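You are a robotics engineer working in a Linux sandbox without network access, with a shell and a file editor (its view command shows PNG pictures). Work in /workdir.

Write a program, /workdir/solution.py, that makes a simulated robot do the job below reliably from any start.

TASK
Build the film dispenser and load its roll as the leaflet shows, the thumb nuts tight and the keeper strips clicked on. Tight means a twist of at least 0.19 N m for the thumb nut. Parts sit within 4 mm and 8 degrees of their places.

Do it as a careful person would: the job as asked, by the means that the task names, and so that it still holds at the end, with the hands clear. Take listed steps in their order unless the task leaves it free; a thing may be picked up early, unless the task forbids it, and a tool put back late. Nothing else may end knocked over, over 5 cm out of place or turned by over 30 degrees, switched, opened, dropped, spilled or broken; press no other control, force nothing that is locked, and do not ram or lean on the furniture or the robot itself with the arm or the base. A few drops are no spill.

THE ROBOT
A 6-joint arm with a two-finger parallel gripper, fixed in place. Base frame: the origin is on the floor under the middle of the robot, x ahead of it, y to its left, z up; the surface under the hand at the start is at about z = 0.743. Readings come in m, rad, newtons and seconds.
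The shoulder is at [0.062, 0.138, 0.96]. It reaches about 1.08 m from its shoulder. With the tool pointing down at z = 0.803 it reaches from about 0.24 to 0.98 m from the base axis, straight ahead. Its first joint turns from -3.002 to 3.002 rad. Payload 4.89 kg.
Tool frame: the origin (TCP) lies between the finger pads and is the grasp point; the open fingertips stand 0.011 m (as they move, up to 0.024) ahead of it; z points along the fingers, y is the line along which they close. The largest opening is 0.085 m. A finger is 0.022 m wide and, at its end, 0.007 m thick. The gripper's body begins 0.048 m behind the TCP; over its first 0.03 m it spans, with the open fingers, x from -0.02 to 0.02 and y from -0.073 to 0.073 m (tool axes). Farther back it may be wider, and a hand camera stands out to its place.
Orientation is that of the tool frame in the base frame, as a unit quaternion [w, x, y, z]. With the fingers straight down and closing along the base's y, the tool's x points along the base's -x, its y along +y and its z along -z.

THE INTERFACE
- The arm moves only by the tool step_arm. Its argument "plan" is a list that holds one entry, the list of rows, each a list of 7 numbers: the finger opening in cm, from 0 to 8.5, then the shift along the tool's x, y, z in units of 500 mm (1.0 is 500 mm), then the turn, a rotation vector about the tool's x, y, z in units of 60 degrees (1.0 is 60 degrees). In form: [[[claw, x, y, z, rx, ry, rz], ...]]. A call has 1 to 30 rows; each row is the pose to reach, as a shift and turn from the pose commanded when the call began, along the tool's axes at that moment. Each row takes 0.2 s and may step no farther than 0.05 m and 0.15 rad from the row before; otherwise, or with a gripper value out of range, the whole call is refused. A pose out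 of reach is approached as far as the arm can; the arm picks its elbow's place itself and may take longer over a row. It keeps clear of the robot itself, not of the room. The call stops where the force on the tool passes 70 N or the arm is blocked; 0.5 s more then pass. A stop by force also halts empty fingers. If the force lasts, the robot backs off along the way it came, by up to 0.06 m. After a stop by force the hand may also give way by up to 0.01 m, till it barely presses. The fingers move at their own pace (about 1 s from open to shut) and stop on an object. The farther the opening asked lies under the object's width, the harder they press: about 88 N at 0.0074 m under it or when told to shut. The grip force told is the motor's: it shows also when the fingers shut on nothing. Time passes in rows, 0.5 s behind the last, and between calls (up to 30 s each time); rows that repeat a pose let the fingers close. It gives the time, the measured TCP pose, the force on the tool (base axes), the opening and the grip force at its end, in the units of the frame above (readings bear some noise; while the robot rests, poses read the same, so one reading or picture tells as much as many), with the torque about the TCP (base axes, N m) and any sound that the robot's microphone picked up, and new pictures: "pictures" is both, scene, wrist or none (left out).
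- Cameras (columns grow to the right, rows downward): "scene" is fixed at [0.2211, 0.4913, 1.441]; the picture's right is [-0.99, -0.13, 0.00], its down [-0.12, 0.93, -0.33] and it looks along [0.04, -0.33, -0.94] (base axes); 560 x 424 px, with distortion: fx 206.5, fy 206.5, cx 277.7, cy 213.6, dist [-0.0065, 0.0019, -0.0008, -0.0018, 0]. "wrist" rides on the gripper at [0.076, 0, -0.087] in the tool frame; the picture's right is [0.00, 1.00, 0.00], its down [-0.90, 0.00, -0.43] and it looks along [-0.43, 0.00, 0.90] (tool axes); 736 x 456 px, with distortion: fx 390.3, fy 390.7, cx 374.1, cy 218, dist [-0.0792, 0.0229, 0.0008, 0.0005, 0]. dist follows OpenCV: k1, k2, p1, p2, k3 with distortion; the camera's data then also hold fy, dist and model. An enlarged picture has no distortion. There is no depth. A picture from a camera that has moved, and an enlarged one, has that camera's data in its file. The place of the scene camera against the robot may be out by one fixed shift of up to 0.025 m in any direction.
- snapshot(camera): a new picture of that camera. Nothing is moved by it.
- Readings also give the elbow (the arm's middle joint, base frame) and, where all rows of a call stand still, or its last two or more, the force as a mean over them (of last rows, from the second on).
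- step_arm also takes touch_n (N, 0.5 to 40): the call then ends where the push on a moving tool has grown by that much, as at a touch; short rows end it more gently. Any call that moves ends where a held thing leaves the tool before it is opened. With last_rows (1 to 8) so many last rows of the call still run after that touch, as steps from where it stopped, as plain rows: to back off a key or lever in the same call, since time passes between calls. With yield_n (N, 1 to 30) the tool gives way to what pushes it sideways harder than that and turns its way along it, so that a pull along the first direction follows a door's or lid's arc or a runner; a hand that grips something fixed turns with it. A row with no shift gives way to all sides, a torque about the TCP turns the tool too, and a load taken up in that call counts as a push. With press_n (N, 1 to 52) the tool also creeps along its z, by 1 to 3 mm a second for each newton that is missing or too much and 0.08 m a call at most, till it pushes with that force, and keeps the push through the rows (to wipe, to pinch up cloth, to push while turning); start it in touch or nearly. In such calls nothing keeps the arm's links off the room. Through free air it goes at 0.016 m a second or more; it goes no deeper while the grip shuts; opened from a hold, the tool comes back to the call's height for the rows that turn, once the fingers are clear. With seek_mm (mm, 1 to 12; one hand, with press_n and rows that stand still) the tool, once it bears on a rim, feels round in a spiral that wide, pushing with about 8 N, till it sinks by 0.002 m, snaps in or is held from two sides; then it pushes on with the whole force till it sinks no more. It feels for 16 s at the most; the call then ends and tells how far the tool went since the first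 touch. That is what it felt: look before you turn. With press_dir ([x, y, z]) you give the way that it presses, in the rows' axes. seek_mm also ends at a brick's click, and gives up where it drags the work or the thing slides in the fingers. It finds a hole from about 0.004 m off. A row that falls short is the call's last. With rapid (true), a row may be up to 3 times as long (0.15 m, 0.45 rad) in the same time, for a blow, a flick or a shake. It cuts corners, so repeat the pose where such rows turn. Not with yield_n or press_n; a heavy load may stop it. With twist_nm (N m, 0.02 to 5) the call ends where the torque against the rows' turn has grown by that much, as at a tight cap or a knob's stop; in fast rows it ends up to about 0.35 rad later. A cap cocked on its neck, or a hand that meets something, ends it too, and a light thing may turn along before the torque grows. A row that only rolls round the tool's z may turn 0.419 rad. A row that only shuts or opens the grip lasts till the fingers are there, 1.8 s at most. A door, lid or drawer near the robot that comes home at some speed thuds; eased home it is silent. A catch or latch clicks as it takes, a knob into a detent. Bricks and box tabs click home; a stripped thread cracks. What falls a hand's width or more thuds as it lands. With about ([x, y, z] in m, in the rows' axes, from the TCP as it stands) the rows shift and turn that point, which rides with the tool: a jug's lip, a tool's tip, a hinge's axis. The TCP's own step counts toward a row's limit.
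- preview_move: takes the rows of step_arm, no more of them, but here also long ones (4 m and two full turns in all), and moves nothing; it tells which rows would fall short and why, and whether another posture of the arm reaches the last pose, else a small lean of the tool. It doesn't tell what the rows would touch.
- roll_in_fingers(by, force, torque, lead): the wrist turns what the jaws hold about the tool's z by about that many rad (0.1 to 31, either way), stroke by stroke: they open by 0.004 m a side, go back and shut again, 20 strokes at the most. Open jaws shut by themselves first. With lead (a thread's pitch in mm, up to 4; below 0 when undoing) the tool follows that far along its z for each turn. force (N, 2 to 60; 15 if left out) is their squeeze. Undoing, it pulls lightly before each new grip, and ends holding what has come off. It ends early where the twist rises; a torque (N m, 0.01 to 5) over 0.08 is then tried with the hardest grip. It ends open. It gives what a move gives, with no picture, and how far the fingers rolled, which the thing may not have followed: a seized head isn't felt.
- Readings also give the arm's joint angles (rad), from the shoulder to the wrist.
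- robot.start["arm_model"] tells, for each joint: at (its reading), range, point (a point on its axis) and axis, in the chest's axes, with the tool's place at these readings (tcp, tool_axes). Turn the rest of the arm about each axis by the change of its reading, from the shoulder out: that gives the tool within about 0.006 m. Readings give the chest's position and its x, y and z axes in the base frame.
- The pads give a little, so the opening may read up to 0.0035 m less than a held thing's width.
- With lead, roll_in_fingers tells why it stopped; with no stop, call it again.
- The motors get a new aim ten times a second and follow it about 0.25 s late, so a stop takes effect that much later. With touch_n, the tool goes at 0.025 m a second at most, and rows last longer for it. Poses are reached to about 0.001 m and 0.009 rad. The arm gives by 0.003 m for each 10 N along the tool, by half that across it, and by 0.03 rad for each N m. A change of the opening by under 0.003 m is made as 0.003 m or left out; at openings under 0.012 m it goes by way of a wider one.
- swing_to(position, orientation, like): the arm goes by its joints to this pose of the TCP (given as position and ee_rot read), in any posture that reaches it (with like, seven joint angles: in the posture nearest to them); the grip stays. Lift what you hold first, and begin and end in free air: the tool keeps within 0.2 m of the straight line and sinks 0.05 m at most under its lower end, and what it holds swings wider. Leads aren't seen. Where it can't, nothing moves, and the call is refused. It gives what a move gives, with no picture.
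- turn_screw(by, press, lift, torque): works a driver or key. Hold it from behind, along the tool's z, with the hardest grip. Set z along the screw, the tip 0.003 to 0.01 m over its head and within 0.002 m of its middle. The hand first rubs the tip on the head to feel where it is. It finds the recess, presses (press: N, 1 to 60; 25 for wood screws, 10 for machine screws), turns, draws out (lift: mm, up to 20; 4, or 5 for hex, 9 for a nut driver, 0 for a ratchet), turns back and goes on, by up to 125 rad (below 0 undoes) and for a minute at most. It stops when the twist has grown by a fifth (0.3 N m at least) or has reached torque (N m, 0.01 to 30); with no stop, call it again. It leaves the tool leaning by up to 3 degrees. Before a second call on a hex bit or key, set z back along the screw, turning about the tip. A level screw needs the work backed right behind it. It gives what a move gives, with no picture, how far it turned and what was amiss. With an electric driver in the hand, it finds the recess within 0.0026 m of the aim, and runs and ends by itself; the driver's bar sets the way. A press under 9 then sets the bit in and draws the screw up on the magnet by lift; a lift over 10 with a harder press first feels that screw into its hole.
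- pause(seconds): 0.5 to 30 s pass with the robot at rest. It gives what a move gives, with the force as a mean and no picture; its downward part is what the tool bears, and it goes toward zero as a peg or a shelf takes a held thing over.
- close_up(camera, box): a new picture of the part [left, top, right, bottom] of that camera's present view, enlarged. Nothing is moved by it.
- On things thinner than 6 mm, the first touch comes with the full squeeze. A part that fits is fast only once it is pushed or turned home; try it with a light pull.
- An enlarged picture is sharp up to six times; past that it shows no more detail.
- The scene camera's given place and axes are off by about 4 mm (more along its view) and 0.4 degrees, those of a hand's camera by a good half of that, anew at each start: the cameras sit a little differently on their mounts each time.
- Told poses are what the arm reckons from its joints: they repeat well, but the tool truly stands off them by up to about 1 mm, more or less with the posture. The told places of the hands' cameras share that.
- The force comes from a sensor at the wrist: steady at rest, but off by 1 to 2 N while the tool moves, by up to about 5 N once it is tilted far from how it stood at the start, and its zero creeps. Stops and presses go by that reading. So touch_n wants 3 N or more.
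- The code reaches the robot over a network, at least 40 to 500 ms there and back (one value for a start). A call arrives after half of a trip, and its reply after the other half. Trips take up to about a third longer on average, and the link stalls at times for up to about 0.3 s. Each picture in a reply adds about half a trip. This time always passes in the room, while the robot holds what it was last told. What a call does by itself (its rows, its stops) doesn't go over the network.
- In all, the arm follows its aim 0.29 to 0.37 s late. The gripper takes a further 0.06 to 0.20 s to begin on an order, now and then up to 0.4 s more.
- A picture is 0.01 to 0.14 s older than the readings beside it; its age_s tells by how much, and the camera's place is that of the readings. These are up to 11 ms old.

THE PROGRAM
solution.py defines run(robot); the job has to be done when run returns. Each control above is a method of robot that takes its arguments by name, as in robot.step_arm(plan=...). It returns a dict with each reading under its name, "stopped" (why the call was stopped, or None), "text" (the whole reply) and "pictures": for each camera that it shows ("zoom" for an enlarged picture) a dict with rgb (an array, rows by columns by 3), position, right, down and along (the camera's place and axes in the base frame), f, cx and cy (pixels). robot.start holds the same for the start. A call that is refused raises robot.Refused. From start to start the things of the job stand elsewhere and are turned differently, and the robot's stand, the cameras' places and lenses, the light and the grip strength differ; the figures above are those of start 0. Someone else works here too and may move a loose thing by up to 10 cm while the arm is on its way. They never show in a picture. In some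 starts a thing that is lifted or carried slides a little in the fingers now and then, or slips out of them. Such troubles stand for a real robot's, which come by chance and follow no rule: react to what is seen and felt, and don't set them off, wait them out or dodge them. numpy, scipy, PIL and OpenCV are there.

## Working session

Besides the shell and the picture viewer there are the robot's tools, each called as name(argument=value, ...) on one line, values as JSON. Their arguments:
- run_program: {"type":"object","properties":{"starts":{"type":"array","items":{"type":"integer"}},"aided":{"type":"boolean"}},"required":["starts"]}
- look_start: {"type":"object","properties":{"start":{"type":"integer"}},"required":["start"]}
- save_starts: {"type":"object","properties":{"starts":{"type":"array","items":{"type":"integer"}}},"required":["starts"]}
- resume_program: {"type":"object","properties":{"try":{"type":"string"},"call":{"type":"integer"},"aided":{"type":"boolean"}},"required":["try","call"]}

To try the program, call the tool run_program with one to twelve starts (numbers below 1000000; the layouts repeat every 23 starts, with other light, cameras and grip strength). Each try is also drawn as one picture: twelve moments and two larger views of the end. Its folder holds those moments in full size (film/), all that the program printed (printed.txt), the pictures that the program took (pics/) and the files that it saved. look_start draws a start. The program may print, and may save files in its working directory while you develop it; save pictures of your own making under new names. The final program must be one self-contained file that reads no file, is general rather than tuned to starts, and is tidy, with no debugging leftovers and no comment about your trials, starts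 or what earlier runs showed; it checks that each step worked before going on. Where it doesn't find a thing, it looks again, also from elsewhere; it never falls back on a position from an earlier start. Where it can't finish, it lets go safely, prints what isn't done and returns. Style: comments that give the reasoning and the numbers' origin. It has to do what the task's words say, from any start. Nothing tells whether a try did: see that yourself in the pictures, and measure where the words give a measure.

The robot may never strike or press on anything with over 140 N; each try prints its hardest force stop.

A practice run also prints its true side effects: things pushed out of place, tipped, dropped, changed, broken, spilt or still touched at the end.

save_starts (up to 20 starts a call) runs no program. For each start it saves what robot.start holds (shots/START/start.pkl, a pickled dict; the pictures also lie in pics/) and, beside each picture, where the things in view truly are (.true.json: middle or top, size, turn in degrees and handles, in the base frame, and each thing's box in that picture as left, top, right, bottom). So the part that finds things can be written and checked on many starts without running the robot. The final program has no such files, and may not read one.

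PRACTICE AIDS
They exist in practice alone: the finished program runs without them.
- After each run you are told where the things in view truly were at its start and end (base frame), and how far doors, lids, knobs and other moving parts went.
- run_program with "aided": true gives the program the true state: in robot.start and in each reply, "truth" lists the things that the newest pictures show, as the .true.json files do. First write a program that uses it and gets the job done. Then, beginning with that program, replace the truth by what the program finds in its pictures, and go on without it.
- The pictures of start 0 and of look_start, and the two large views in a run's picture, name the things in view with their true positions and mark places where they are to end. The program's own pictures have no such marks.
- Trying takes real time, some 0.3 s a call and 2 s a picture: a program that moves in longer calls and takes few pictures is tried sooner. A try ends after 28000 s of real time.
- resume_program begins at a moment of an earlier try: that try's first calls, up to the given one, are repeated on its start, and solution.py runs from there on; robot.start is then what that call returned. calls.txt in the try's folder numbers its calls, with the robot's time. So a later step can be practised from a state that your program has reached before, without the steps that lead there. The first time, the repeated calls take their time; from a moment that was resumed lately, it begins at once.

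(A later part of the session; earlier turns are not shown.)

```bash
cd /workdir; cat src/45_finding.py
```

```text
# --------------------------------------------------------------------------
# Finding things in a picture.
# --------------------------------------------------------------------------

class TopView:
    """A picture seen from straight above: a square of cells on the level plane through centre."""

    def __init__(self, picture, centre, radius, cell):
        self.centre, self.cell, self.middle = np.array(centre, float), cell, int(radius / cell)
        across, along = np.meshgrid(*2 * [np.arange(-self.middle, self.middle + 1) * cell])
        self.points = self.centre + np.dstack([across, along, 0 * across])
        self.pixels = picture.project(self.points)
        self.seen = (picture.contains(self.pixels) & (np.hypot(across, along) < radius)
                     & (sample(picture.hand_mask, self.pixels) == 0))

    def of(self, image):
        return sample(image, self.pixels) * self.seen

    def patches(self, likeness, size, turns, least, most):
        """Up to most patches of this length and width that stand out in the map likeness (0 to 1).

        A patch scores its mean likeness, less that just beside it and that just beyond its ends,
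        so a larger or longer area of the same colour scores low. Gives (score, pose) for each."""
        long, wide = (2 * int(round(side / self.cell / 2 - 0.5)) + 1 for side in size)
        rim = 2 * max(2, int(8 * MM / self.cell))
        found, likeness = [], likeness.astype(np.float32)
        while len(found) < most and likeness.sum() > least * long * wide:
            best = (least, None, None)
            for angle in np.arange(turns) * np.pi / turns:
                spin = cv2.getRotationMatrix2D((self.middle, self.middle), angle / DEG, 1)
                spun = cv2.warpAffine(likeness, spin, likeness.shape)
                inside, wider, longer = (cv2.boxFilter(spun, -1, box, normalize=False)
                                         for box in ((long, wide), (long, wide + rim), (long + rim, wide)))
                score = inside / (long * wide) - (0.6 * (wider - inside) / long + 0.4 * (longer - inside) / wide) / rim
                _, top, _, at = cv2.minMaxLoc(score)
                if top > best[0]:
                    best = (top, angle, cv2.invertAffineTransform(spin) @ (*at, 1))
            score, angle, at = best
            if at is None:
                break
            found.append((score, shift(*self.centre) @ shift(*(at - self.middle) * self.cell) @ turn(z=angle)))
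            outline = cv2.boxPoints((tuple(at), (long + 2, wide + 2), angle / DEG))
            cv2.fillConvexPoly(likeness, outline.round().astype(np.int32), 0)
        return found


def ramp(value, low, high):
    """0 at low, 1 at high, even between."""
    return np.clip((value - low) / (high - low), 0, 1)


def spot_base(picture, centre, scales):
    """Poses and scales at which a pale plate of the base's proportions lies in the picture."""
    view = TopView(picture, centre, 0.48, 4 * MM)
    # The base is pale in all three colours and the table is not, whatever the colour cast.
    dullest = view.of(picture.rgb.min(2).astype(np.float32))
    dark, pale = np.percentile(dullest[view.seen], [25, 93])
    likeness = ramp(dullest, 0.7 * dark + 0.3 * pale, 0.45 * dark + 0.55 * pale + 1)
    found = [(score, Body("base", raised(pose, -BASE.top * scale), scale)) for scale in scales
             for score, pose in view.patches(likeness, 2 * scale * np.array([BASE.half_length, BASE.half_width]),
                                             45, 0.5, 1)]
    return max(found, key=lambda entry: entry[0], default=(0, None))


def calibrate(base, mount_error, fits, touched=None):
    """The base's pose and scale and the camera's mount error that explain all these fits at once.

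    touched is a point of the plate's top that the fingertips have felt."""
    edges = []
    for probe in (fit.probes[0] for fit in fits):
        on_edge, offsets = probe.matches(1.5)
        pixels = probe.pixels + offsets[:, None] * probe.normals
        edges.append((probe.picture, probe.points[on_edge], pixels[on_edge], probe.normals[on_edge]))

    def changed(x):
        return Body("base", base.pose @ nudge(x[:6]), base.scale * (1 + x[6])), mount_error @ nudge(x[7:])

    def misses(x):
        body, error = changed(x)
        # In pixels; the other terms are weighed so that their usual error counts as one pixel.
        terms = [((picture.to_pixels(apply(inverse(picture.told @ error), body.to_world(points))) - pixels)
                  * normals).sum(1) for picture, points, pixels, normals in edges]
        terms += [error[:3, 3] / (6 * MM), rotation_vector(error) / 0.008, body.pose[2, :2] / 0.002,
                  (body.place - base.place) / 0.03]
        if touched is not None:
            terms.append(np.full(100, body.to_own(touched)[2] - BASE.top))
        return np.concatenate(terms)

    return changed(least_squares(misses, np.zeros(13), x_scale=MM, loss="soft_l1", f_scale=0.5).x)


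class Colours:
    """Tells the parts from the table by their tint: the logarithms of red and of blue over green.

    The base's plate is taken as white, which removes the camera's colour cast. The tints are
    then about: table (-0.35, 0.05), cheek (-0.5, 0.6), dish (-0.7, -0.5), roller (0.55, -1),
    post (0.15, -0.8), the wooden rest (0.2, -0.4) and all grey or white parts (-0.03, 0.03).
    The limits below lie between these."""

    GREY = np.array([-0.03, 0.03], np.float32)

    def __init__(self, picture, base):
        view = TopView(picture, base.place, 0.25, 4 * MM)
        colours = sample(picture.rgb, view.pixels)
        gap = base.distance(view.points + BASE.top * base.scale * UP)
        self.white = np.median(colours[view.seen & (gap < 2 * MM)], 0).astype(np.float32)
        tints = self._split(colours[view.seen & (gap > 15 * MM)])[:, :2]
        strength = length(tints - self.GREY)
        self.table = np.median(tints[strength >= min(0.12, np.median(strength))], 0)

    def _split(self, rgb):
        red, green, blue = np.moveaxis(np.log(rgb / self.white + 0.03), -1, 0)
        return np.stack([red - green, blue - green, green], -1)

    def maps(self, picture):
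        """For each kind of thing, how much each pixel looks like it (0 to 1)."""
        split = self._split(cv2.GaussianBlur(picture.rgb.astype(np.float32), (0, 0), 0.7))
        tint, red, blue = split[..., :2], split[..., 0], split[..., 1]
        bare = (length(tint - self.table) < 0.5 * length(self.table - self.GREY)) & (picture.hand_mask == 0)
        bare = cv2.morphologyEx(bare.astype(np.uint8), cv2.MORPH_OPEN, disc(2))
        # Sheen and shade change the table's look, so parts are compared with the table near them.
        usual = np.array([*self.table, np.median(split[..., 2][bare >= bare.max()])], np.float32)
        weight = cv2.blur(bare.astype(np.float32), (151, 151))[..., None]
        table = (cv2.blur(split * bare[..., None], (151, 151)) + 0.01 * usual) / (weight + 0.01)
        grey = ramp(length(tint - self.GREY) / length(table[..., :2] - self.GREY), 0.7, 0.4)
        light, bluer = split[..., 2] - table[..., 2], blue - table[..., 1]
        return {"table": bare, "bar": grey, "nut": grey * ramp(light, 0.2, 0.0),
                "keeper": grey * ramp(light, 0.0, 0.25), "roll": grey * ramp(light, -0.2, 0.0),
                "cheek": ramp(bluer, 0.1, 0.25), "roller": ramp(red, 0.2, 0.35),
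                "dish": ramp(bluer, -0.08, -0.18) * ramp(red, -0.1, -0.25),
                "post": ramp(blue, -0.2, -0.4) * ramp(np.abs(red - 0.1), 0.35, 0.25),
                "wood": ramp(red, 0.0, 0.1) * ramp(blue, -0.08, -0.2)}


def spot_table(pictures, colours, centre):
    """The outline of the table's top, as rows of x and y."""
    views = [TopView(picture, centre, 0.8, 8 * MM) for picture in pictures]
    times_bare = sum(view.of(colours.maps(picture)["table"]) for view, picture in zip(views, pictures))
    bare = times_bare > 0.4 * sum(view.seen for view in views)
    outlines = cv2.findContours(cv2.morphologyEx(bare.astype(np.uint8), cv2.MORPH_CLOSE, disc(5)),
                                cv2.RETR_EXTERNAL, cv2.CHAIN_APPROX_SIMPLE)[0]
    columns, rows = max(outlines, key=cv2.contourArea)[:, 0].T
    return views[0].points[rows, columns, :2].astype(np.float32)


def spot_leaflet(pictures, colours, base, outward):
    """The leaflet on its easel, as a board to keep clear of, or None.

    Its foot is the longest straight border, facing the robot, of the large white area that no
    picture shows as table. The board is 0.32 m tall and leans back by about 35 degrees; 28 are
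    assumed to be safe."""
    views = [TopView(picture, base.place + 0.15 * outward, 0.65, 4 * MM) for picture in pictures]
    paper, table = np.zeros((2, *views[0].seen.shape))
    for picture, view in zip(pictures, views):
        maps = colours.maps(picture)
        paper += view.of(maps["keeper"] * (1 - picture.silhouette([base], 3)))
        table += view.of(maps["table"])
    times_seen = sum(view.seen for view in views)
    area = cv2.morphologyEx((paper > 0.3 * times_seen).astype(np.uint8), cv2.MORPH_CLOSE, disc(5))
    area[(table > 0.5 * times_seen) | (base.distance(views[0].points) < 8 * MM)] = 0
    outlines = cv2.findContours(area, cv2.RETR_EXTERNAL, cv2.CHAIN_APPROX_NONE)[0]
    area = cv2.morphologyEx(cv2.drawContours(area, outlines, -1, 1, -1), cv2.MORPH_OPEN, disc(9))
    outlines = cv2.findContours(area, cv2.RETR_EXTERNAL, cv2.CHAIN_APPROX_NONE)[0]
    if not outlines:
        return None
    columns, rows = max(outlines, key=cv2.contourArea)[:, 0].T
    border = views[0].points[rows, columns]
    lines = []
    for angle in bearing(outward) + np.arange(-45, 46) * DEG:
        depth = border @ level(angle)
        near = np.abs(depth - np.arange(depth.min(), depth.min() + 0.06, 2 * MM)[:, None]) < 4 * MM
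        on_line = near[near.sum(1).argmax()]
        lines.append((on_line.sum(), angle, depth[on_line].mean()))
    _, angle, depth = max(lines)
    foot = shift(*depth * level(angle)[:2], base.place[2]) @ turn(z=angle - np.pi / 2)
    along, back, _ = apply(inverse(foot), border).T / MM
    shape = Shape()
    shape.box((along[np.abs(back) < 15].min() - 10, 0, 0), (along[np.abs(back) < 15].max() + 10, 150, 330))
    return Body("leaflet", foot @ turn(x=-28 * DEG), MM, shape)


def loose_maps(picture, colours, world):
    """The colour maps without the things that are known to stand fixed.

    On the plate, grey parts don't show by their tint. There, whatever has edges that the base and
    its fitted parts don't account for is taken for one."""
    maps, fitted, base = colours.maps(picture), world.on_base(), world.base
    plate, covered = picture.silhouette([base], 2), picture.silhouette(fitted, 2)
    pixel = base.distance(picture.eye) / picture.focal[0]
    known = np.zeros_like(plate)
    for skin in skins_of(base.shape)[1:]:
        cv2.fillConvexPoly(known, cv2.convexHull(picture.project(base.to_world(skin)).round().astype(np.int32)), 1)
    plain = cv2.erode(plate, disc(2 + 4 * MM / pixel)) > cv2.dilate(known | covered | picture.hand_mask, disc(2 * MM / pixel))
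    across, down, grain = picture.slopes(1)
    edges = (np.hypot(across.mean(2), down.mean(2)) > 0.008 + 1.5 * grain) & plain
    tabletop = np.zeros_like(plate)
    bare = cv2.findNonZero(cv2.morphologyEx(maps["table"], cv2.MORPH_OPEN, disc(7)) | plate)
    if bare is not None:
        tabletop = cv2.dilate(cv2.fillConvexPoly(tabletop, cv2.convexHull(bare), 1), disc(2))
    tabletop &= 1 - picture.silhouette([world.leaflet], 2)
    for kind in LIES:
        alike = GREY_KINDS if kind in GREY_KINDS else (kind,)
        if kind in GREY_KINDS:
            wide = np.ptp(lying(kind, turn(), base.scale).skin[:, 1])
            stray = cv2.morphologyEx(edges.astype(np.uint8), cv2.MORPH_CLOSE, disc(0.6 * wide / pixel))
            maps[kind] = maps[kind] * np.where(plate > picture.silhouette(fitted), stray, 1)
        maps[kind] = (maps[kind] * (tabletop > picture.silhouette([part for part in fitted if part.kind in alike], 3))
                      ).astype(np.float32)
    return maps


def fit_lying(kind, lie, place, scale, pictures, others=(), loosely=False):
    """The best fit of a part that lies that way at about this level pose, either way round.

    loosely lets it lean as well, as on an edge or another part."""
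    body = lying(kind, lie, scale)
    long, wide, _ = body.bounds[1] - body.bounds[0]
    if kind in ROUND:
        turns, spin = (1, 0) if abs(lie[2, 2]) > 0.9 else (8, 0.25)
    else:
        turns, spin = 1 if kind in RODS else 2, 0.25 * wide / long + 0.03
    spread = np.array([3 * MM + 0.1 * wide, 3 * MM + 0.1 * wide, MM, 0, 0, spin])
    if kind in RODS:
        # A rod may lie on the table, on its rest 10 mm higher, or with one end on each.
        place, spread = raised(place, 5 * MM), spread + (0.2 * wide, 0, 3 * MM, 0, 0.03, 0)
    if loosely:
        spread += (0, 0, 4 * MM, 0.15 * (kind not in RODS), 0.12, 0)
    return max((Fit(body.moved(place @ turn(z=angle)), pictures, spread, others, place)
                for angle in np.arange(turns) * 2 * np.pi / turns), key=merit)


def merit(fit):
    """Ranks fits of a part in different lies, by the edges found less those missed.

    The count matters because one lie may have all the edges of another and some more."""
    return np.sqrt(fit.count) * (fit.support - 0.5) * (1.1 if upright(fit.body) else 1)


def with_maps(pictures, maps, kind):
    """What to fit a loose part to. A shiny rod's flank may be as dark as the table, so its map is added."""
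    return [*pictures, *(picture.showing(m[kind]) for picture, m in zip(pictures, maps) if kind in RODS)]


def fit_closely(guess, pictures, maps, world):
    """A part's pose from two close views. It is taken to lie flat unless another pose fits clearly better."""
    kind, scale, others = guess.kind, guess.scale, world.fixed()
    views = with_maps(pictures, maps, kind)
    place = raised(guess.level_frame, world.floor(guess.middle) - guess.middle[2])
    spin = 0.03 * (kind not in ROUND or abs(guess.pose[2, 2]) < 0.9)
    free = Fit(guess, views, (4 * MM, 3 * MM, 5 * MM, 0.06 * (kind not in RODS), 0.06, spin), others, guess.level_frame)
    if kind in RODS:
        flat = Fit(lying(kind, turn(), scale).moved(place), views, (4 * MM, 3 * MM, 0.5 * MM, 0, 0, spin), others)
    else:
        flat = max((fit_lying(kind, lie, place, scale, views, others) for lie in LIES[kind]), key=merit)
    best = free if free.support > flat.support + (0.04 if kind in RODS else 0.1) else flat
    if best.presence < 0.8 or best.support < 0.6:
        fits = [fit_lying(kind, lie, place, scale, views, others, True)
                for lie in LIES[kind] for place in places_aloft(lying(kind, lie, scale), guess.middle, pictures, maps, world)]
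        best = max([best, *(fit for fit in fits if fit.support > best.support + 0.05)], key=lambda fit: fit.support)
    return best


def footprints(view, likeness, body, least, most):
    """(score, level pose under it) of the patches in a top view that are as large as this lying body."""
    long, wide, tall = body.bounds[1] - body.bounds[0]
    turns = 1 if abs(long / wide - 1) < 0.1 else max(18, int(3 * long / wide))
    return [(score, raised(place, -tall / 2)) for score, place in view.patches(likeness, (long, wide), turns, least, most)]


def places_aloft(body, centre, pictures, maps, world):
    """The two likeliest places of a part at unknown height: where its patches in both pictures agree."""
    found = []
    for height in world.table + body.middle[2] + np.arange(0, 0.07, 0.008):
        views = [TopView(picture, (*centre[:2], height), body.bounds[1][0] + 0.05, 2 * MM) for picture in pictures]
        likeness = np.mean([view.of(m[body.kind]) for view, m in zip(views, maps)], 0) ** 2
        found += footprints(views[0], likeness, body, 0.2, 1)
    return [place for _, place in sorted(found, key=lambda entry: -entry[0])[:2]]


def cover(picture, maps, part):
    """How much of the part's place in the picture has its colour."""
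    inside = picture.silhouette([part]) > picture.hand_mask
    return maps[part.kind][inside].sum() / max(inside.sum(), 1)


def spot_wood(picture, maps, centre, world):
    """Points of the rods' wooden rest, which is 13 mm high, round centre."""
    view = TopView(picture, (*centre[:2], world.table + 10 * world.base.scale), 0.16, 3 * MM)
    wood = maps["wood"] * (1 - picture.silhouette([*world.loose, *world.fixed()], 3))
    points = view.points[cv2.morphologyEx(view.of(wood), cv2.MORPH_OPEN, np.ones((2, 2))) > 0.5]
    return np.vstack([points + height * world.base.scale * UP for height in (3, -1, -5)])


def spot_parts(picture, maps, centre, radius, world):
    """(quality, part) for the loose parts round centre, a point on the table, that the picture shows whole.

    A patch of the right colour and size gives a guess. If the part's edges don't bear it out, it
    remains as a poor one, for a closer look."""
    scale = world.base.scale
    for kind, count in world.missing().items():
        model = lying(kind, turn(), scale)
        long, wide, tall = model.bounds[1] - model.bounds[0]
        view = TopView(picture, centre + tall / 2 * UP, radius, max(2 * MM, wide / 14))
        for score, place in footprints(view, view.of(maps[kind]), model, 0.35, count + 2):
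            ends = apply(place, [(side * (long / 2 + 6 * MM), 0, tall / 2) for side in (-1, 0, 1)])
            if not picture.shows(ends).all() or (length(ends - view.centre) > radius).any():
                continue
            floor = world.floor(place[:3, 3])
            place[:3, 3] = picture.on_level(picture.project(ends[1]), floor + tall / 2) - tall / 2 * UP
            best = (0.3 * score, model.moved(place))
            for lie in LIES[kind]:
                fit = fit_lying(kind, lie, place, scale, with_maps([picture], [maps], kind))
                if fit.presence > 0.65 and fit.share_seen > 0.8 and cover(picture, maps, fit.body) > 0.55:
                    sureness = fit.presence if kind in RODS else fit.support * (1 if upright(fit.body) else 0.7)
                    best = max(best, (score * sureness, fit.body), key=lambda entry: entry[0])
                    if fit.support > 0.75:
                        break
            yield best


def same_place(body, other):
    """Whether two sightings cover much the same piece of the table."""
    if length(body.middle - other.middle) > 0.12:
        return False
    other = other.at(raised(other.pose, body.middle[2] - other.middle[2]))
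    return max((a.distance(b.skin) < 4 * MM).mean() for a, b in ((body, other), (other, body))) > 0.4
```

```bash
cd /workdir; cat src/50_arm.py src/55_world.py
```

```text
# --------------------------------------------------------------------------
# The arm.
# --------------------------------------------------------------------------

WIDE_OPEN = 0.085
ROW_TIME = 0.2
MAX_ROLL = 2.85  # of the last joint, which ends at 2.96 rad


class Setback(Exception):
    """A step didn't work out; the caller may look again and retry."""


class Lost(Setback):
    """A part is no longer where it was; part gives its last known pose."""

    def __init__(self, message, part):
        super().__init__(message)
        self.part = part


class Arm:
    """Moves the tool between poses and keeps track of the commanded one, to which rows refer."""

    def __init__(self, robot):
        self.robot = robot
        model = robot.start["arm_model"]
        points, axes = np.array(model["point"]), np.array(model["axis"])
        self.shoulder = points[0] + robot.start["chest position"]
        self.full_stretch = sum(length(np.cross(points[b] - points[a], axes[1])) for a, b in ((1, 3), (3, 4)))
        self.side_offset = (points[5] - points[0]) @ axes[1]
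        self.wrist_link = abs((points[6] - points[5]) @ axes[5])
        self.hand_link = (model["tcp"] - points[5]) @ axes[6]
        self.opening = min(robot.start["width"], WIDE_OPEN)
        self.force_zero, self.held_width, self.sounds = np.zeros(3), 0.0, []
        self.wrist_shape = Shape()
        self.wrist_shape.box((-60, -60 - self.side_offset / MM, -60), (60 + self.wrist_link / MM, 60, 60))
        self.note(robot.start)
        self.commanded = self.pose

    def note(self, reply):
        w, x, y, z = reply["ee_rot"]
        self.pose = make_pose(reply["position"], Rotation.from_quat([x, y, z, w]).as_matrix())
        self.force = np.array(reply.get("mean force", reply["force"])) - self.force_zero
        self.width, self.reply = reply["width"], reply
        self.sounds += [line for line in reply["text"].splitlines() if line.startswith("heard")]
        return reply

    @property
    def place(self):
        return self.pose[:3, 3]

    def outward(self, place):
        return unit((place - self.shoulder) * (1, 1, 0))

    def radius(self, place):
        return length((place - self.shoulder)[..., :2])

    def _wrist(self, place, pointing):
        """The tool's x axis with the last joint at zero, and the span from shoulder to wrist."""
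        knuckle = place - self.hand_link * pointing - self.shoulder
        swing = bearing(knuckle) - np.arcsin(min(self.side_offset / length(knuckle[:2]), 1))
        zero = unit(np.cross(level(swing + np.pi / 2), pointing))
        wrist = knuckle + self.wrist_link * zero
        return zero, np.hypot(wrist @ level(swing), wrist[2])

    def pose_with(self, place, pointing, roll):
        zero = self._wrist(place, pointing)[0]
        return make_pose(place, np.column_stack([zero, np.cross(pointing, zero), pointing])) @ turn(z=roll)

    def roll_of(self, pose):
        zero = self._wrist(pose[:3, 3], pose[:3, 2])[0]
        return np.arctan2(-zero @ pose[:3, 1], zero @ pose[:3, 0])

    def reaches(self, pose, spare=0.003):
        span = self._wrist(pose[:3, 3], pose[:3, 2])[1]
        return 0.2 < span < self.full_stretch - spare and abs(self.roll_of(pose)) < MAX_ROLL

    def between(self, start, goal, shares):
        """Poses on the straight way; the last joint turns evenly, so it never meets its ends."""
        first, last = self.roll_of(start), self.roll_of(goal)
        return [self.pose_with((1 - s) * start[:3, 3] + s * goal[:3, 3],
                               unit((1 - s) * start[:3, 2] + s * goal[:3, 2]), (1 - s) * first + s * last)
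                for s in shares]

    def way(self, start, goal, speed):
        """Rows from start to goal, each within the limits of 0.05 m and 0.15 rad."""
        count = int(np.ceil(length(goal[:3, 3] - start[:3, 3]) / min(speed * ROW_TIME, 0.049))) or 1
        while True:
            poses = self.between(start, goal, np.arange(count + 1) / count)
            worst = max(length(rotation_vector(inverse(a) @ b)) for a, b in zip(poses, poses[1:]))
            if worst < 0.14:
                return poses[1:]
            count = int(count * worst / 0.14) + 1

    def rows(self, poses, openings=None, **options):
        """One step_arm call through these poses."""
        openings = openings or [self.opening] * len(poses)
        steps = [inverse(self.commanded) @ pose for pose in poses]
        # Rows are carried out to 0.1 mm; rounding them here keeps the bookkeeping exact.
        steps = [np.concatenate([step[:3, 3], rotation_vector(step)]).round(4) for step in steps]
        plan = [[100 * float(opening), *(step[:3] / 0.5).tolist(), *(step[3:] / (60 * DEG)).tolist()]
                for opening, step in zip(openings, steps)]
        reply = self.note(self.robot.step_arm(plan=[plan], **options))
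        self.opening = openings[-1]
        self.commanded = self.commanded @ nudge(steps[-1])
        self.reconcile()
        return reply

    def spin(self, angle, opening, **options):
        """Sets the fingers to this opening and then rolls the tool about its axis, 0.4 rad a row."""
        angles = np.linspace(0, angle, int(np.ceil(abs(angle) / 0.401)) + 1)
        plan = [[100 * float(opening), 0, 0, 0, 0, 0, float(a) / (60 * DEG)] for a in angles]
        reply = self.note(self.robot.step_arm(plan=[plan], **options))
        self.opening, self.commanded = opening, self.commanded @ turn(z=angle)
        self.reconcile()
        return reply

    def reconcile(self):
        """Takes the commanded pose from the readings where a stop or a press has changed it.

        The arm gives by 0.3 mm per newton along the tool and half that across it. Differences
        within its dead band (0.6 mm, 0.007 rad) say nothing."""
        give = self.pose[:3, :3].T @ self.force * (0.15 * MM, 0.15 * MM, 0.3 * MM)
        error = inverse(self.commanded) @ self.pose @ shift(*-give * (length(self.force) > 3))
        moved, turned = error[:3, 3], rotation_vector(error)
        self.commanded = self.commanded @ nudge([*moved * (np.abs(moved) > 0.8 * MM),
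                                                 *turned * (np.abs(turned) > 0.008)])

    def move(self, *goals, speed=0.245, rest=0, **options):
        """Goes through the goals and rests for some rows. Returns why it stopped early, if it did."""
        poses = [self.commanded]
        for goal in goals:
            poses += self.way(poses[-1], goal, speed)
        poses = poses[1:] + poses[-1:] * rest
        while poses:
            # A call has 30 rows, and a rotation vector flips over at half a turn.
            count = sum(1 for _ in itertools.takewhile(
                lambda pose: length(rotation_vector(inverse(self.commanded) @ pose)) < 2.4, poses[:30]))
            stopped = self.rows(poses[:count], **options)["stopped"]
            if stopped:
                return stopped
            poses = poses[count:]
        return None

    def settle(self, goal):
        """Goes to goal as exactly as the dead band allows."""
        self.move(goal, speed=0.05, rest=1)
        for _ in range(3):
            error = goal[:3, 3] - self.place
            if length(error[:2]) < 0.45 * MM:
                break
            self.move(shift(*error[:2]) @ self.commanded, rest=1)

    def set_opening(self, opening):
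        self.rows([self.commanded] * 2, [float(np.clip(opening, 0, WIDE_OPEN))] * 2)

    def tare(self):
        """Takes the present force, read at rest in free air, as zero."""
        self.force_zero, self.force = self.force_zero + self.force, np.zeros(3)

    def hand(self, pose, opening=None):
        opening = self.width if opening is None else opening
        return Body("hand", pose, MM, hand_shape(int(round(opening / MM))))

    def wrist(self, pose):
        """The wrist's joints, which don't roll with the tool."""
        knuckle = pose @ turn(z=-self.roll_of(pose)) @ shift(z=-self.hand_link)
        return Body("wrist", knuckle, MM, self.wrist_shape)


# --------------------------------------------------------------------------
# What stands where, and moving about between it.
# --------------------------------------------------------------------------

TABLE_GUESS = 0.743  # as the task gives it; the fingertips feel the true height


class World:
    def __init__(self):
        self.base = self.rest = self.outline = None
        # Until the leaflet has been seen, anything up to its height may be in the way.
        unknown = Shape()
        unknown.box((-2, -2, 0), (2, 2, 0.29))
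        self.leaflet = Body("leaflet", shift(z=TABLE_GUESS), 1.0, unknown)
        self.loose = {}    # part: how well it was seen
        self.fitted = {}   # name of the step: its part, in the base's frame
        self.held = None   # in the tool's frame

    @property
    def table(self):
        return self.base.place[2] if self.base else TABLE_GUESS

    def enter(self, step):
        self.fitted[step.name] = step.seat(self.base.at(np.eye(4)))
        self.loose = {part: seen for part, seen in self.loose.items()
                      if self.missing()[part.kind] and not (part.kind == step.kind and step.holds(self.base, part))}

    def on_base(self):
        return [part.moved(self.base.pose) for part in self.fitted.values()]

    def floor(self, point):
        """The height of the plate or the table under this point."""
        over = (np.abs(self.base.to_own(point)[:2]) < (BASE.half_length, BASE.half_width)).all()
        return self.table + over * BASE.top * self.base.scale

    def inside_edge(self, point):
        """How far the point is inside the table's edge."""
        return cv2.pointPolygonTest(self.outline, (float(point[0]), float(point[1])), True)

    def fixed(self):
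        return [body for body in (self.base, self.leaflet, *self.on_base()) if body]

    def obstacles(self, but=None):
        return [body for body in (*self.fixed(), *self.loose, self.rest) if body and body is not but]

    def missing(self):
        """How many parts of each kind are neither fitted nor held."""
        placed = [part.kind for part in (*self.fitted.values(), self.held) if part]
        return collections.Counter(step.kind for step in STEPS) - collections.Counter(placed)

    def likeliest(self, kind):
        parts = sorted((part for part in self.loose if part.kind == kind), key=self.loose.get, reverse=True)
        return parts[:self.missing()[kind]]

    def all_found(self, *kinds):
        return all(sum(self.loose[part] > 0.3 for part in self.likeliest(kind)) == self.missing()[kind] for kind in kinds)

    def add(self, part, quality):
        """Enters a sighting, unless a better one claims its place."""
        rivals = [other for other in self.loose if same_place(part, other)]
        if all(self.loose[other] <= quality for other in rivals):
            self.loose = {other: seen for other, seen in self.loose.items() if other not in rivals}
            self.loose[part] = quality


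class Pilot:
    """Takes the hand, and what it holds, from pose to pose without touching anything."""

    def __init__(self, arm, world):
        self.arm, self.world = arm, world

    def bodies(self, pose, opening=None):
        held = [self.world.held.moved(pose)] if self.world.held else []
        return [self.arm.hand(pose, opening), self.arm.wrist(pose), *held]

    def free(self, pose, gap, opening=None):
        return (self.arm.reaches(pose, 0.001) and self.arm.radius(pose[:3, 3]) > 0.25
                and clearance(self.bodies(pose, opening), self.world.obstacles(), gap) >= gap)

    def height(self, pose):
        """How high the lowest point of the hand and its load is over the table."""
        return min(body.bounds[0][2] for body in self.bodies(pose, 0.0)) - self.world.table

    def at_height(self, pose, height):
        """The pose brought to that height, and drawn in if the arm's reach demands it."""
        pose = raised(pose, height - self.height(pose))
        for _ in range(30):
            if self.arm.reaches(pose):
                break
            pose = shift(*-5 * MM * self.arm.outward(pose[:3, 3])) @ pose
        return pose

    def profile(self, poses, floors, opening):
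        """The least heights, none under its floor, at which these poses clear everything, or None."""
        heights = []
        for pose, floor in zip(poses, floors):
            trials = floor + np.array([0, 0.012, 0.024, 0.036, 0.05, 0.065, 0.085, 0.11, 0.15, 0.2, 0.26, 0.32])
            heights.append(next((h for h in trials if self.free(self.at_height(pose, h), 13 * MM, opening)), None))
            if heights[-1] is None:
                return None
        # The arm lags and cuts corners, so it rises a row early, and by no more than 25 mm a row.
        rows = np.arange(len(poses))
        return (np.array(heights) - 25 * MM * np.maximum(np.abs(rows - rows[:, None]) - 1, 0)).max(1)

    def route(self, goal, opening):
        """Poses of a free way from above the tool to above goal: straight, or bent to keep low.

        A part is carried low and over the table, so that a fall would do little harm. While some
        part's place is unknown, and with an empty hand, the way is higher than any part."""
        arm, world, start = self.arm, self.world, self.arm.commanded
        low = 0.022 if world.held and world.all_found(*LIES) else 0.065
        half, span = arm.between(start, goal, [0.5])[0], (goal - start)[:3, 3] * (1, 1, 0)
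        routes = []
        for bend in (0, 0.25, -0.25, 0.5, -0.5):
            corner = shift(*bend * np.cross(UP, span)) @ half
            poses = [start, *arm.way(start, corner, 0.12), *arm.way(corner, goal, 0.12)]
            if bend and world.held and world.inside_edge(corner[:3, 3]) < 0.08:
                continue
            heights = self.profile(poses, [low if world.held else max(low, self.height(pose)) for pose in poses], opening)
            if heights is not None:
                heights[[0, -1]] = np.maximum(heights[[0, -1]], (self.height(start), self.height(goal)))
                routes.append(((heights ** 2).sum(), [self.at_height(*entry) for entry in zip(poses, heights)]))
                if not world.held or length(span) < 0.1:
                    break
        if not routes:
            raise Setback("there is no free way")
        return min(routes, key=lambda entry: entry[0])[1]

    def travel(self, goal, opening=None):
        """Goes to goal and rests there. Empty fingers go to this opening on the way."""
        arm, held = self.arm, self.world.held
        opening = None if held else opening
        first, *across = self.route(goal, opening)
        if length(first[:3, 3] - arm.commanded[:3, 3]) > 2 * MM:
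            self.leg(first, speed=0.12)
        arm.opening = arm.opening if opening is None else opening
        # An empty hand goes twice as fast.
        across = across if held else across[::-2][::-1]
        if length(across[-1][:3, 3] - goal[:3, 3]) > 2 * MM:
            self.leg(*across)
            self.leg(goal, speed=0.12, rest=2)
        else:
            self.leg(*across[:-1], goal, rest=2)
        if opening is not None and abs(arm.width - opening) > 3 * MM:
            arm.set_opening(opening)

    def leg(self, *goals, **options):
        stopped = self.arm.move(*goals, **options)
        self.check_hold()
        if stopped:
            raise Setback(f"the arm was stopped: {stopped}")

    def check_hold(self):
        held = self.world.held
        if held and (self.arm.reply["gripper_force"] < 5 or self.arm.width < self.arm.held_width - 2.5 * MM):
            self.world.held = None
            raise Lost(f"the {held.kind} slipped out of the fingers", held.moved(self.arm.pose))
```

```bash
cd /workdir; cat src/60_eyes.py src/70_grips.py
```

```text
# --------------------------------------------------------------------------
# Looking. All of it is done with the wrist camera, whose mount is measured
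# against the base.
# --------------------------------------------------------------------------

class Eyes:
    # The fingers fill the picture's lower part, so things are put above its middle.
    AIM = unit([0, -0.17, 1])

    def __init__(self, robot, pilot):
        self.robot, self.pilot, self.arm, self.world = robot, pilot, pilot.arm, pilot.world
        self.mount = inverse(self.arm.pose) @ Picture(robot.start["pictures"]["wrist"]).told
        self.mount_error = np.eye(4)
        self.colours = self.bench = None
        self.tours, self.false_leads = 0, []

    def look(self, zoom=False):
        if zoom:
            rows, columns = np.shape(self.robot.start["pictures"]["wrist"]["rgb"])[:2]
            box = [int(0.135 * columns), 0, int(0.865 * columns), int(0.73 * rows)]
            data = self.robot.close_up(camera="wrist", box=box)["pictures"]["zoom"]
        else:
            data = self.robot.snapshot(camera="wrist")["pictures"]["wrist"]
        fingers = Body("hand", self.arm.pose, MM, hand_shape(int(round(self.arm.width / MM)), True))
        return Picture(data, self.mount_error, [fingers])

    def view(self, target, distance, roll=0.0, pointing=-UP, zoom=False):
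        """A picture of target. The tool leans outward, or stays farther off, where it has to."""
        arm = self.arm
        for farther, lean in itertools.product((0, 0.04, 0.08, 0.14, 0.2), np.arange(0, 0.9, 0.1)):
            along, place = unit(pointing + lean * arm.outward(target)), np.array(target, float)
            for _ in range(3):
                pose = arm.pose_with(place, along, roll)
                place += target - apply(pose @ self.mount, self.AIM * (distance + farther))
                place += max(0.0, 0.3 - arm.radius(place)) * arm.outward(place)
            if arm.reaches(pose, 0.01) and self.pilot.free(pose, 20 * MM, WIDE_OPEN):
                self.pilot.travel(pose, WIDE_OPEN)
                return self.look(zoom)
        raise Setback("no place to look from")

    # ---- The base ----

    def find_base(self):
        """Sweeps round the robot until a pale plate shows, and makes sure of it from above."""
        arm, height = self.arm, TABLE_GUESS + BASE.top * MM
        scales = np.geomspace(0.92, 1.24, 6) * MM
        ahead = bearing(arm.outward(arm.place))
        for radius, swing in itertools.product((0.65, 0.8, 0.5), (0, 30, -30, -60, 60, -90, 90)):
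            target = arm.shoulder * (1, 1, 0) + radius * level(ahead + swing * DEG) + height * UP
            for least in (0.55, 0.7, 0.7):
                picture = self.view(target, 0.46)
                score, base = spot_base(picture, target, scales)
                if score < least:
                    break
                if length(base.place - target) < 0.05:
                    fit = max((Fit(base.at(base.pose @ turn(z=angle)), [picture], (5 * MM, 5 * MM, 12 * MM, 0, 0, 0.03))
                               for angle in (0, np.pi)), key=lambda fit: fit.support)
                    if fit.support > 0.7:
                        self.world.base = fit.body
                        return picture
                target = np.array([*base.place[:2], height])
        raise Setback("the base was not found")

    def measure_base(self):
        """Measures the base and the camera's mount together, from views all round and a touch."""
        world, arm = self.world, self.arm
        pictures = [self.view(world.base.middle, distance, roll * DEG, unit(lean * arm.outward(world.base.place) - UP), True)
                    for distance, roll, lean in ((0.42, 0, 0), (0.3, 85, 0), (0.28, 155, 0), (0.22, 0, 0.25), (0.3, -85, 0))
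                    if roll < 90 or arm.radius(world.base.place) < 0.8]
        # The outline is the same either way round; the studs and the socket tell which it is.
        base = max((Fit(world.base.at(world.base.pose @ turn(z=angle)), pictures[:1], (3 * MM, 3 * MM, 5 * MM, 0, 0, 0.01))
                    for angle in (0, np.pi)), key=lambda fit: fit.support).body
        error, fits = self.mount_error, []
        for picture in pictures:
            fits.append(Fit(base, [Picture(picture.data, error, picture.hand)], (5 * MM, 5 * MM, 7 * MM, 0.006, 0.006, 0.01)))
            base, error = calibrate(base, error, fits)
        fits = [Fit(base, [Picture(picture.data, error, picture.hand)], (MM, MM, MM, 0.002, 0.002, 0.003))
                for picture in pictures]
        if any(fit.support < 0.6 or length(fit.change[:3]) > 2 * MM for fit in fits):
            raise Setback("the views of the base don't agree")
        world.base = base
        touched = self.feel(base.to_world((0, 0, BASE.top)))
        world.base, self.mount_error = calibrate(base, error, fits, touched)

    def feel(self, point):
        """The point, near this one, at which the shut fingertips meet something on their way down."""
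        arm = self.arm
        above = arm.pose_with(point + (fingertip(0) + 15 * MM) * UP, -UP, 0)
        self.pilot.travel(above, 0.0)
        arm.tare()
        felt = arm.move(raised(above, -30 * MM), speed=0.015, touch_n=4)
        if felt:
            arm.rows([arm.commanded] * 3, press_n=4)
        touched = arm.place - fingertip(0) * UP
        arm.move(above)
        if not felt:
            raise Setback("the base is not where it was seen")
        return touched

    def locate_base(self, picture, others=()):
        """Follows the base as it slides a little under the work. False if the picture doesn't bear it out."""
        world = self.world
        for spread in ((MM, MM, 0, 0, 0, 0.005), (6 * MM, 6 * MM, 0, 0, 0, 0.03)):
            fit = Fit(world.base, [picture], spread, others, riders=world.on_base())
            if fit.presence > 0.7:
                world.base = fit.body
                return True
        return False

    def find_base_again(self):
        """Finds the base, with all that is on it, after somebody has moved it."""
        world, old = self.world, self.world.base
        size = 2 * old.scale * np.array([BASE.half_length, BASE.half_width])
        for roll in (0, 1.2, -1.2):
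            picture = self.view(old.middle, 0.55, roll)
            view = TopView(picture, old.to_world((0, 0, BASE.top)), 0.36, 4 * MM)
            covered = (1 - self.colours.maps(picture)["table"]) * (1 - picture.silhouette([world.leaflet]))
            held = self.pilot.bodies(self.arm.pose)[2:]
            fits = []
            for _, place in view.patches(view.of(covered), size, 45, 0.3, 2):
                for angle in (0, np.pi):
                    base = old.at(raised(place, -BASE.top * old.scale) @ turn(z=angle))
                    fits.append(Fit(base, [picture], (12 * MM, 12 * MM, 0, 0, 0, 0.06), held,
                                    riders=[part.moved(base.pose) for part in world.fitted.values()]))
            fit = max(fits, key=lambda fit: fit.support, default=None)
            if fit and fit.presence > 0.7:
                world.base = fit.body
                return
        raise Setback("the base was not found again")

    # ---- The loose parts ----

    def set_up(self):
        """Finds the base, the leaflet and the parts."""
        world = self.world
        self.colours = Colours(self.find_base(), world.base)
        # The base stands about square to the bench, whose frame has y away from the robot.
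        outward = bearing(self.arm.outward(world.base.place))
        outward += wrap(bearing(world.base.pose[:3, 1]) - outward, np.pi / 2)
        self.bench, self.tours = shift(*world.base.place) @ turn(z=outward - np.pi / 2), 0
        pictures = list(self.tour())
        leaflet = spot_leaflet(pictures, self.colours, world.base, level(outward))
        if not leaflet:
            raise Setback("the leaflet was not found")
        world.leaflet = leaflet
        self.measure_base()
        pictures = [Picture(picture.data, self.mount_error, picture.hand) for picture in pictures]
        world.leaflet = spot_leaflet(pictures, self.colours, world.base, level(outward)) or leaflet
        world.outline = spot_table(pictures, self.colours, world.base.place)
        for picture in pictures:
            self.take_stock(picture)

    def tour(self):
        """Overlapping pictures of the whole bench. Each tour looks from other places than the last."""
        aside, back, roll = ((0, 0, 0), (0.18, -0.08, 0.6), (-0.18, 0.08, -0.6))[self.tours % 3]
        self.tours += 1
        for column, x in enumerate((-0.38, 0, 0.38)):
            for y in (-0.22, -0.06, 0.1, 0.26)[::(-1) ** column]:
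                target = apply(self.bench, (x + aside, y + back, 0))
                # This roll lays the picture's long side along the bench.
                square = wrap(bearing(self.arm.outward(target)) - bearing(self.bench[:3, 1])) - 0.25
                yield self.view(target, 0.48, square + roll)

    def take_stock(self, picture, radius=0.42):
        """Strikes out the parts that the picture shows to be gone and enters those that it shows."""
        world, maps = self.world, loose_maps(picture, self.colours, self.world)
        for part in list(world.loose):
            top = part.skin[part.skin[:, 2] >= part.middle[2]]
            if picture.shows(top, world.fixed()).mean() > 0.8 and cover(picture, maps, part) < 0.35:
                del world.loose[part]
        centre = picture.on_level(picture.to_pixels(self.AIM), world.table)
        for quality, part in sorted(spot_parts(picture, maps, centre, radius, world), key=lambda entry: -entry[0]):
            if world.inside_edge(part.middle) > -0.05 and (quality > 0.3 or not any(
                    same_place(part, other) for other in self.false_leads if other.kind == part.kind)):
                world.add(part, quality)
        return maps

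    def search(self, kind, near):
        """Looks round near, then over the base and then the whole bench, till all parts of this kind are found."""
        world = self.world
        places = [np.array([*point[:2], world.table]) for point in (near, world.base.place)]
        views = (self.view(place, 0.4, roll) for place in places for roll in (0, 1.5, -1.5))
        for picture in itertools.chain(views, self.tour()):
            self.take_stock(picture)
            if world.all_found(kind):
                break

    def two_views(self, part):
        """Pictures of a part from either side of its length, which together tell its height."""
        arm = self.arm
        long = length((part.bounds[1] - part.bounds[0])[:2])
        outward = arm.outward(part.middle)
        across = part.level_frame[:3, 1] if part.kind not in ROUND else np.cross(UP, outward)
        across *= 1 if across @ outward >= 0 else -1
        first = self.view(part.middle, 0.21 + 0.5 * long, 0, unit(-UP - 0.3 * across))
        return [first, self.view(part.middle, 0.21 + 0.5 * long, 0, unit(arm.pose[:3, 2] + 0.57 * across))]

    def inspect(self, guess):
        """The part's exact pose; what lies round it is entered too."""
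        world = self.world
        pictures = self.two_views(guess)
        maps = [self.take_stock(picture, 0.22) for picture in pictures]
        near = [part for part in world.loose if part.kind == guess.kind and length(part.middle - guess.middle) < 0.03]
        guess = min(near, key=lambda part: length(part.middle - guess.middle), default=guess)
        world.loose.pop(guess, None)
        fit = fit_closely(guess, pictures, maps, world)
        if fit.presence < 0.6 or min(cover(*view, fit.body) for view in zip(pictures, maps)) < 0.4:
            self.false_leads.append(guess)
            raise Lost(f"the {guess.kind} is not where it seemed to be", guess)
        world.add(fit.body, 1.0)
        wood = np.vstack([spot_wood(*view, fit.body.middle, world) for view in zip(pictures, maps)])
        world.rest = Cloud(wood) if len(wood) else None
        return fit.body

    def last_look(self, part):
        """The part as seen from just above it; somebody may have moved it while the arm was on its way."""
        world, picture = self.world, self.look()
        maps = loose_maps(picture, self.colours, world)
        fit = Fit(part, with_maps([picture], [maps], part.kind), (MM, MM, 0, 0, 0, 0.01 * (part.kind not in ROUND)),
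                  world.fixed(), part.level_frame)
        if fit.presence < 0.5:
            del world.loose[part]
            raise Lost(f"the {part.kind} has been moved", part)
        return fit.body

    def locate_held(self, picture):
        """Measures the held part, which may have slid or turned between the pads, and returns it."""
        arm, world = self.arm, self.world
        part, pads = world.held.moved(arm.pose), arm.pose @ shift(z=fingertip(arm.width) - 6 * MM)
        still = Fit(part, [picture], (MM, 0.6 * MM, 0.6 * MM, 0.004, 0.008, 0.006), frame=pads)
        slid = Fit(part, [picture], (6 * MM, 0.6 * MM, 4 * MM, 0.01, 0.12, 0.01), frame=pads)
        fit = slid if slid.support > still.support + 0.08 else still
        if fit.presence < 0.6:
            raise Setback(f"the {part.kind} has shifted in the fingers")
        world.held = in_hand(fit.body, arm.pose)
        return fit.body

    def locate_seat(self, step, picture, held):
        """The step's seat, measured on the very part that takes it: the cheeks have play on their studs."""
        world, seat = self.world, step.seat(self.world.base)
        if step.kind in RODS:
            return seat
        bodies = [world.base, *world.on_base()]
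        cheeks = [body for body in bodies if body.kind == "cheek" and step.kind == "keeper"]
        taker = min(cheeks, key=lambda cheek: length(cheek.place - seat.place), default=world.base)
        others = [held, *(body for body in bodies if body is not taker)]
        fit = Fit(taker, [picture], (0.5 * MM, 0.5 * MM, 0, 0, 0, 0.004), others, seat.pose)
        return seat.at(seat.pose @ nudge(fit.change))

    def overview(self):
        pictures = [self.view(self.world.base.middle, 0.36, roll) for roll in (1.4, 0, -1.4)]
        if not self.locate_base(pictures[-1]):
            self.find_base_again()
            raise Setback("the base has been moved")
        return pictures

    def sees_fitted(self, step, picture, if_hidden=False):
        """Whether the picture shows the step's part in its seat."""
        world, seat = self.world, step.seat(self.world.base)
        others = [part.moved(world.base.pose) for name, part in world.fitted.items() if name != step.name]
        fit = Fit(seat, [picture], (1.5 * MM, 1.5 * MM, MM, 0.01, 0.01, 0.01), [world.base, *others])
        return if_hidden if fit.share_seen < 0.3 else fit.presence > 0.6 and step.holds(world.base, fit.body)


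# --------------------------------------------------------------------------
# Choosing grips.
# --------------------------------------------------------------------------

# squeeze: how far under the part's width the fingers are sent (mm; 3 give about 25 N, 7 about 65 N).
# rim, rest: how far above its seat the part stops if it misses its place, and if it finds it
# but is not yet pressed or screwed home (the kit's mm). lean: the most that the tool may lean
# against the part while fitting it (degrees).
Handling = collections.namedtuple("Handling", "squeeze rim rest lean")
HANDLING = {
    "cheek": Handling(7, BASE.stud_top - BASE.top, 0, 12),
    "nut": Handling(6, BASE.stud_top - BASE.top - CHEEK.foot, 7, 25),
    "roller": Handling(7, CHEEK.top - CHEEK.roller_floor + ROLLER.radius - ROLLER.pin_radius, 0, 12),
    "bar": Handling(8, CHEEK.top - CHEEK.bar_floor + BAR.radius - BAR.pin_radius, 0, 12),
    "keeper": Handling(9, KEEPER.pocket, 1.4, 0),
    "roll": Handling(3.5, 22, 0, 25),
    "post": Handling(8, BASE.socket_top - BASE.top, 2, 25),
    "dish": Handling(5, POST.top - POST.shoulder, 0, 25),
}

# cost ranks the grips; fits tells whether the part can be fitted in this grip or has to be set
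# down and taken anew.
Grip = collections.namedtuple("Grip", "cost part pose width opening fits")


def pinches(part):
    """Where to pinch a part: (cost, place of the fingertips, closing direction, width, good for fitting)."""
    x, y, z = part.pose[:3, :3].T
    kind, scale = part.kind, part.scale
    if kind in RODS:
        rod, across = RODS[kind], unit(np.cross(UP, x))
        # The camera can measure a held rod only if one end is right under it, 72 mm from the TCP.
        best = rod.half_length * scale - 72 * MM
        for way, off, tilt in itertools.product((1, -1), np.arange(-6, 5) * 12 * MM, (0, 14, -14, 28, -28)):
            if abs(best + off) < rod.half_body * scale - 12 * MM:
                closing = turn(*x * tilt * DEG)[:3, :3] @ across
                tip = part.place - way * (best + off) * x - (2.5 * MM + 0.12 * rod.radius * scale) * np.cross(x, closing)
                yield (abs(off) / 0.04 + abs(tilt) / 20, tip, way * closing, 2 * rod.radius * scale,
                       -MM < off < 0.03)
    elif kind == "cheek" and upright(part):
        tab = (CHEEK.roller_slot + CHEEK.bar_slot) / 2
        for way, along in itertools.product((1, -1), (0, tab, -tab)):
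            tip = part.to_world((along, CHEEK.wall / 2 - CHEEK.half_width, CHEEK.top - 18))
            yield abs(along) / tab, tip, way * y, CHEEK.wall * scale, along == 0
    elif kind == "cheek":
        for way in (1, -1):
            yield 0, part.to_world((0, CHEEK.half_width - 18, CHEEK.foot / 2)), way * z, CHEEK.foot * scale, False
    elif kind == "keeper":
        wide, tall = 2 * KEEPER.half_width * scale, KEEPER.top * scale
        closing, wide, tall = (y, wide, tall) if abs(y[2]) < 0.7 else (z, tall, wide)
        for way, along in itertools.product((1, -1), (0, 20, -20, 45, -45)):
            # One that has to be turned over is taken by its upper edge, which leaves the hand room to lean.
            tip = part.to_world((along, 0, KEEPER.top / 2)) + (3 * MM - tall / 2 if upright(part) else 1.5 * MM) * UP
            yield abs(along) / 40, tip, way * closing, wide, upright(part) and along == 0
    else:
        radius, height = {"nut": (NUT.radius, 4.5), "post": (POST.radius, 16), "dish": (DISH.radius, 6)}[kind]
        tip = part.to_world((0, 0, height)) if upright(part) else part.middle - 5 * MM * UP
        if abs(z[2]) > 0.7:
            closings = [unit(np.cross(z, level(angle))) for angle in np.arange(24) * 15 * DEG]
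        else:
            closings = [way * unit(np.cross(z, UP)) for way in (1, -1)]
        for closing in closings:
            if 2 * radius * scale < WIDE_OPEN - 4 * MM:
                yield 0, tip, closing, 2 * radius * scale, upright(part)
            if kind == "dish" and upright(part):
                # The flat finger bridges the wall's hollow side, which makes the wall 2 mm thicker.
                wall = (DISH.radius - DISH.inner) * scale + 2 * MM
                yield 1, tip + 3 * MM * z + (radius * scale - wall / 2) * closing, closing, wall, True


def drawn_back(pose, by):
    """The tool's pose moved up between its finger pads' planes."""
    closing = pose[:3, 1]
    return shift(*by * unit(UP - closing[2] * closing)) @ pose


def in_hand(part, tool):
    """The part in the tool's frame. A round one is spun about its axis to stand square to the fingers."""
    pose = inverse(tool) @ part.pose
    if part.kind in RODS:
        pose = pose @ turn(x=np.arctan2(pose[2, 1], -pose[2, 2]))
    elif part.kind in ROUND:
        pose = pose @ turn(z=np.arctan2(-pose[1, 0], pose[1, 1]))
    return part.at(pose)


class Planner:
    def __init__(self, pilot):
        self.pilot, self.arm, self.world = pilot, pilot.arm, pilot.world

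    def room(self, pose, width, opening, but=None):
        """The hand's least gap to other things (6 mm at most) as it comes to this pose and shuts to width."""
        hands = [self.arm.hand(drawn_back(pose, by), wide) for by, wide in ((15 * MM, opening), (0, opening), (0, width))]
        return clearance([*hands, self.arm.wrist(pose)], self.world.obstacles(but), 6 * MM)

    def workable(self, pose, width):
        """Whether the arm reaches the pose and the approach to it, and stays off the table."""
        arm = self.arm
        return (arm.reaches(pose) and arm.reaches(drawn_back(pose, 45 * MM)) and
                min(body.bounds[0][2] for body in (arm.hand(pose, width), arm.wrist(pose))) > self.world.table + 1.2 * MM)

    def placing(self, step, held, width):
        """(tool's pose in the seat's frame, opening to let go) for the best way to fit a held part, or None."""
        arm, seat = self.arm, step.seat(self.world.base).pose
        turns = {"cheek": 1, **dict.fromkeys(ROUND, 24)}.get(step.kind, 2)
        ways = [(abs(tilt) / 10, turn(z=2 * np.pi * k / turns) @ turn(x=tilt * DEG) @ inverse(held.pose))
                for k in range(turns) for tilt in ((0, 12, -12, 24, -24) if step.kind in RODS else (0,))]
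        for _, way in sorted(ways, key=lambda entry: entry[0] + 0.2 * abs(arm.roll_of(seat @ entry[1]))):
            if self.workable(seat @ way, width):
                for gap, least in ((12 * MM, 3 * MM), (5 * MM, 0)):
                    if self.room(seat @ way, width, min(width + gap, WIDE_OPEN)) > least:
                        return way, min(width + gap, WIDE_OPEN)
        return None

    def grip(self, part, step, failed=()):
        """The best grip on a part for this step, or None. Grips near the failed poses rank low."""
        options = []
        for (cost, tip, closing, width, fits), lean in itertools.product(pinches(part), (0, 12, -12, 25, -25, 36, -36, 44, -44)):
            pointing = unit(closing[2] * closing - UP)
            # A leaning finger is raised so that its lower corner, 11 mm off its middle, goes no deeper.
            pose = (make_pose(tip, np.column_stack([np.cross(closing, pointing), closing, pointing]))
                    @ shift(z=-11 * MM * abs(np.sin(lean * DEG))) @ turn(y=lean * DEG) @ shift(z=-fingertip(width)))
            if self.arm.reaches(pose):
                if part.kind in ROUND and not upright(part):
                    # The nearer to its top side it is taken, the farther the hand can turn it up.
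                    cost += 10 * (1 + pose[:3, 2] @ part.pose[:3, 2])
                else:
                    cost += (lean / 20) ** 2 + abs(lean) / 20
                cost += 0.15 * abs(self.arm.roll_of(pose))
                cost += sum(1.5 * np.exp(-length(pose[:3, 3] - other[:3, 3]) / 0.02 - length(pose[:3, 1] - other[:3, 1]))
                            for other in failed)
                options.append(Grip(cost, part, pose, width, None, fits and abs(lean) <= HANDLING[part.kind].lean))
        best = Grip(30, *[None] * 5)
        for grip in sorted(options, key=lambda grip: grip.cost):
            if grip.cost + 4 * (not grip.fits) >= best.cost or not self.workable(grip.pose, grip.width):
                continue
            tight, opening = min((max(0.0, 4 * MM - self.room(grip.pose, grip.width, opening, part)) / MM + narrow, opening)
                                 for narrow, gap in ((0, 18 * MM), (0.3, 11 * MM), (1, 6 * MM))
                                 for opening in [min(grip.width + gap, WIDE_OPEN)]
                                 if narrow == 1 or self.workable(grip.pose, opening))
            if grip.cost + tight < best.cost:
                fits = grip.fits and self.placing(step, in_hand(part, grip.pose), grip.width) is not None
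                grip = grip._replace(cost=grip.cost + tight + 4 * (not fits), opening=opening, fits=fits)
                best = min(best, grip, key=lambda grip: grip.cost)
        return best if best.part else None

    def best_lie(self, width):
        """The held part on the plane z = 0, as near upright as the hand can bring it without touching that plane.

        Let go there, it falls onto the nearest face, so a part that was upside down takes two goes."""
        held = self.world.held
        axis = np.eye(3)[1 if held.kind in ROUND else 0]
        for tilt, way in itertools.product(np.arange(0, 181, 4) * DEG, (1, -1)):
            part = lying(held.kind, turn(*way * tilt * axis), held.scale)
            pose = part.pose @ inverse(held.pose)
            hand = self.arm.hand(pose, width)
            behind_pads = hand.skin[hand.to_own(hand.skin)[:, 2] < -20]
            if pose[2, 2] < -0.5 and hand.bounds[0][2] > 0 and behind_pads[:, 2].min() > 4 * MM:
                return part
        raise Setback("the part can't be set down")

    def setting_down(self, width):
        """The tool's pose that puts the held part on a free and handy spot of the table."""
        arm, world, held = self.arm, self.world, self.world.held
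        resting = self.best_lie(width)
        spots = [arm.shoulder * (1, 1, 0) + radius * level(bearing(arm.outward(arm.place)) + swing * DEG) + world.table * UP
                 for radius in np.arange(0.45, 0.87, 0.04) for swing in range(-90, 91, 3)]
        spots = sorted((spot for spot in spots if world.inside_edge(spot) > 0.07), key=lambda spot: length(spot - arm.place))
        for gap, spot in itertools.product((35 * MM, 22 * MM, 10 * MM), spots):
            if min(body.distance(spot[None])[0] for body in world.obstacles()) < gap:
                continue
            parts = [resting.moved(shift(*spot) @ turn(z=angle)) for angle in np.arange(12) * 30 * DEG]
            for part in sorted(parts, key=lambda part: abs(arm.roll_of(part.pose @ inverse(held.pose)))):
                pose = part.pose @ inverse(held.pose)
                if (arm.reaches(drawn_back(pose, 0.06), 0.02) and arm.wrist(pose).bounds[0][2] > world.table + 0.01
                        and clearance([part], world.obstacles(), gap) >= gap
                        and min(map(world.inside_edge, part.skin[::20])) > gap
                        and self.room(pose, width, width + 12 * MM) > 5 * MM):
                    return pose
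        raise Setback("there is no room to set the part down")
```

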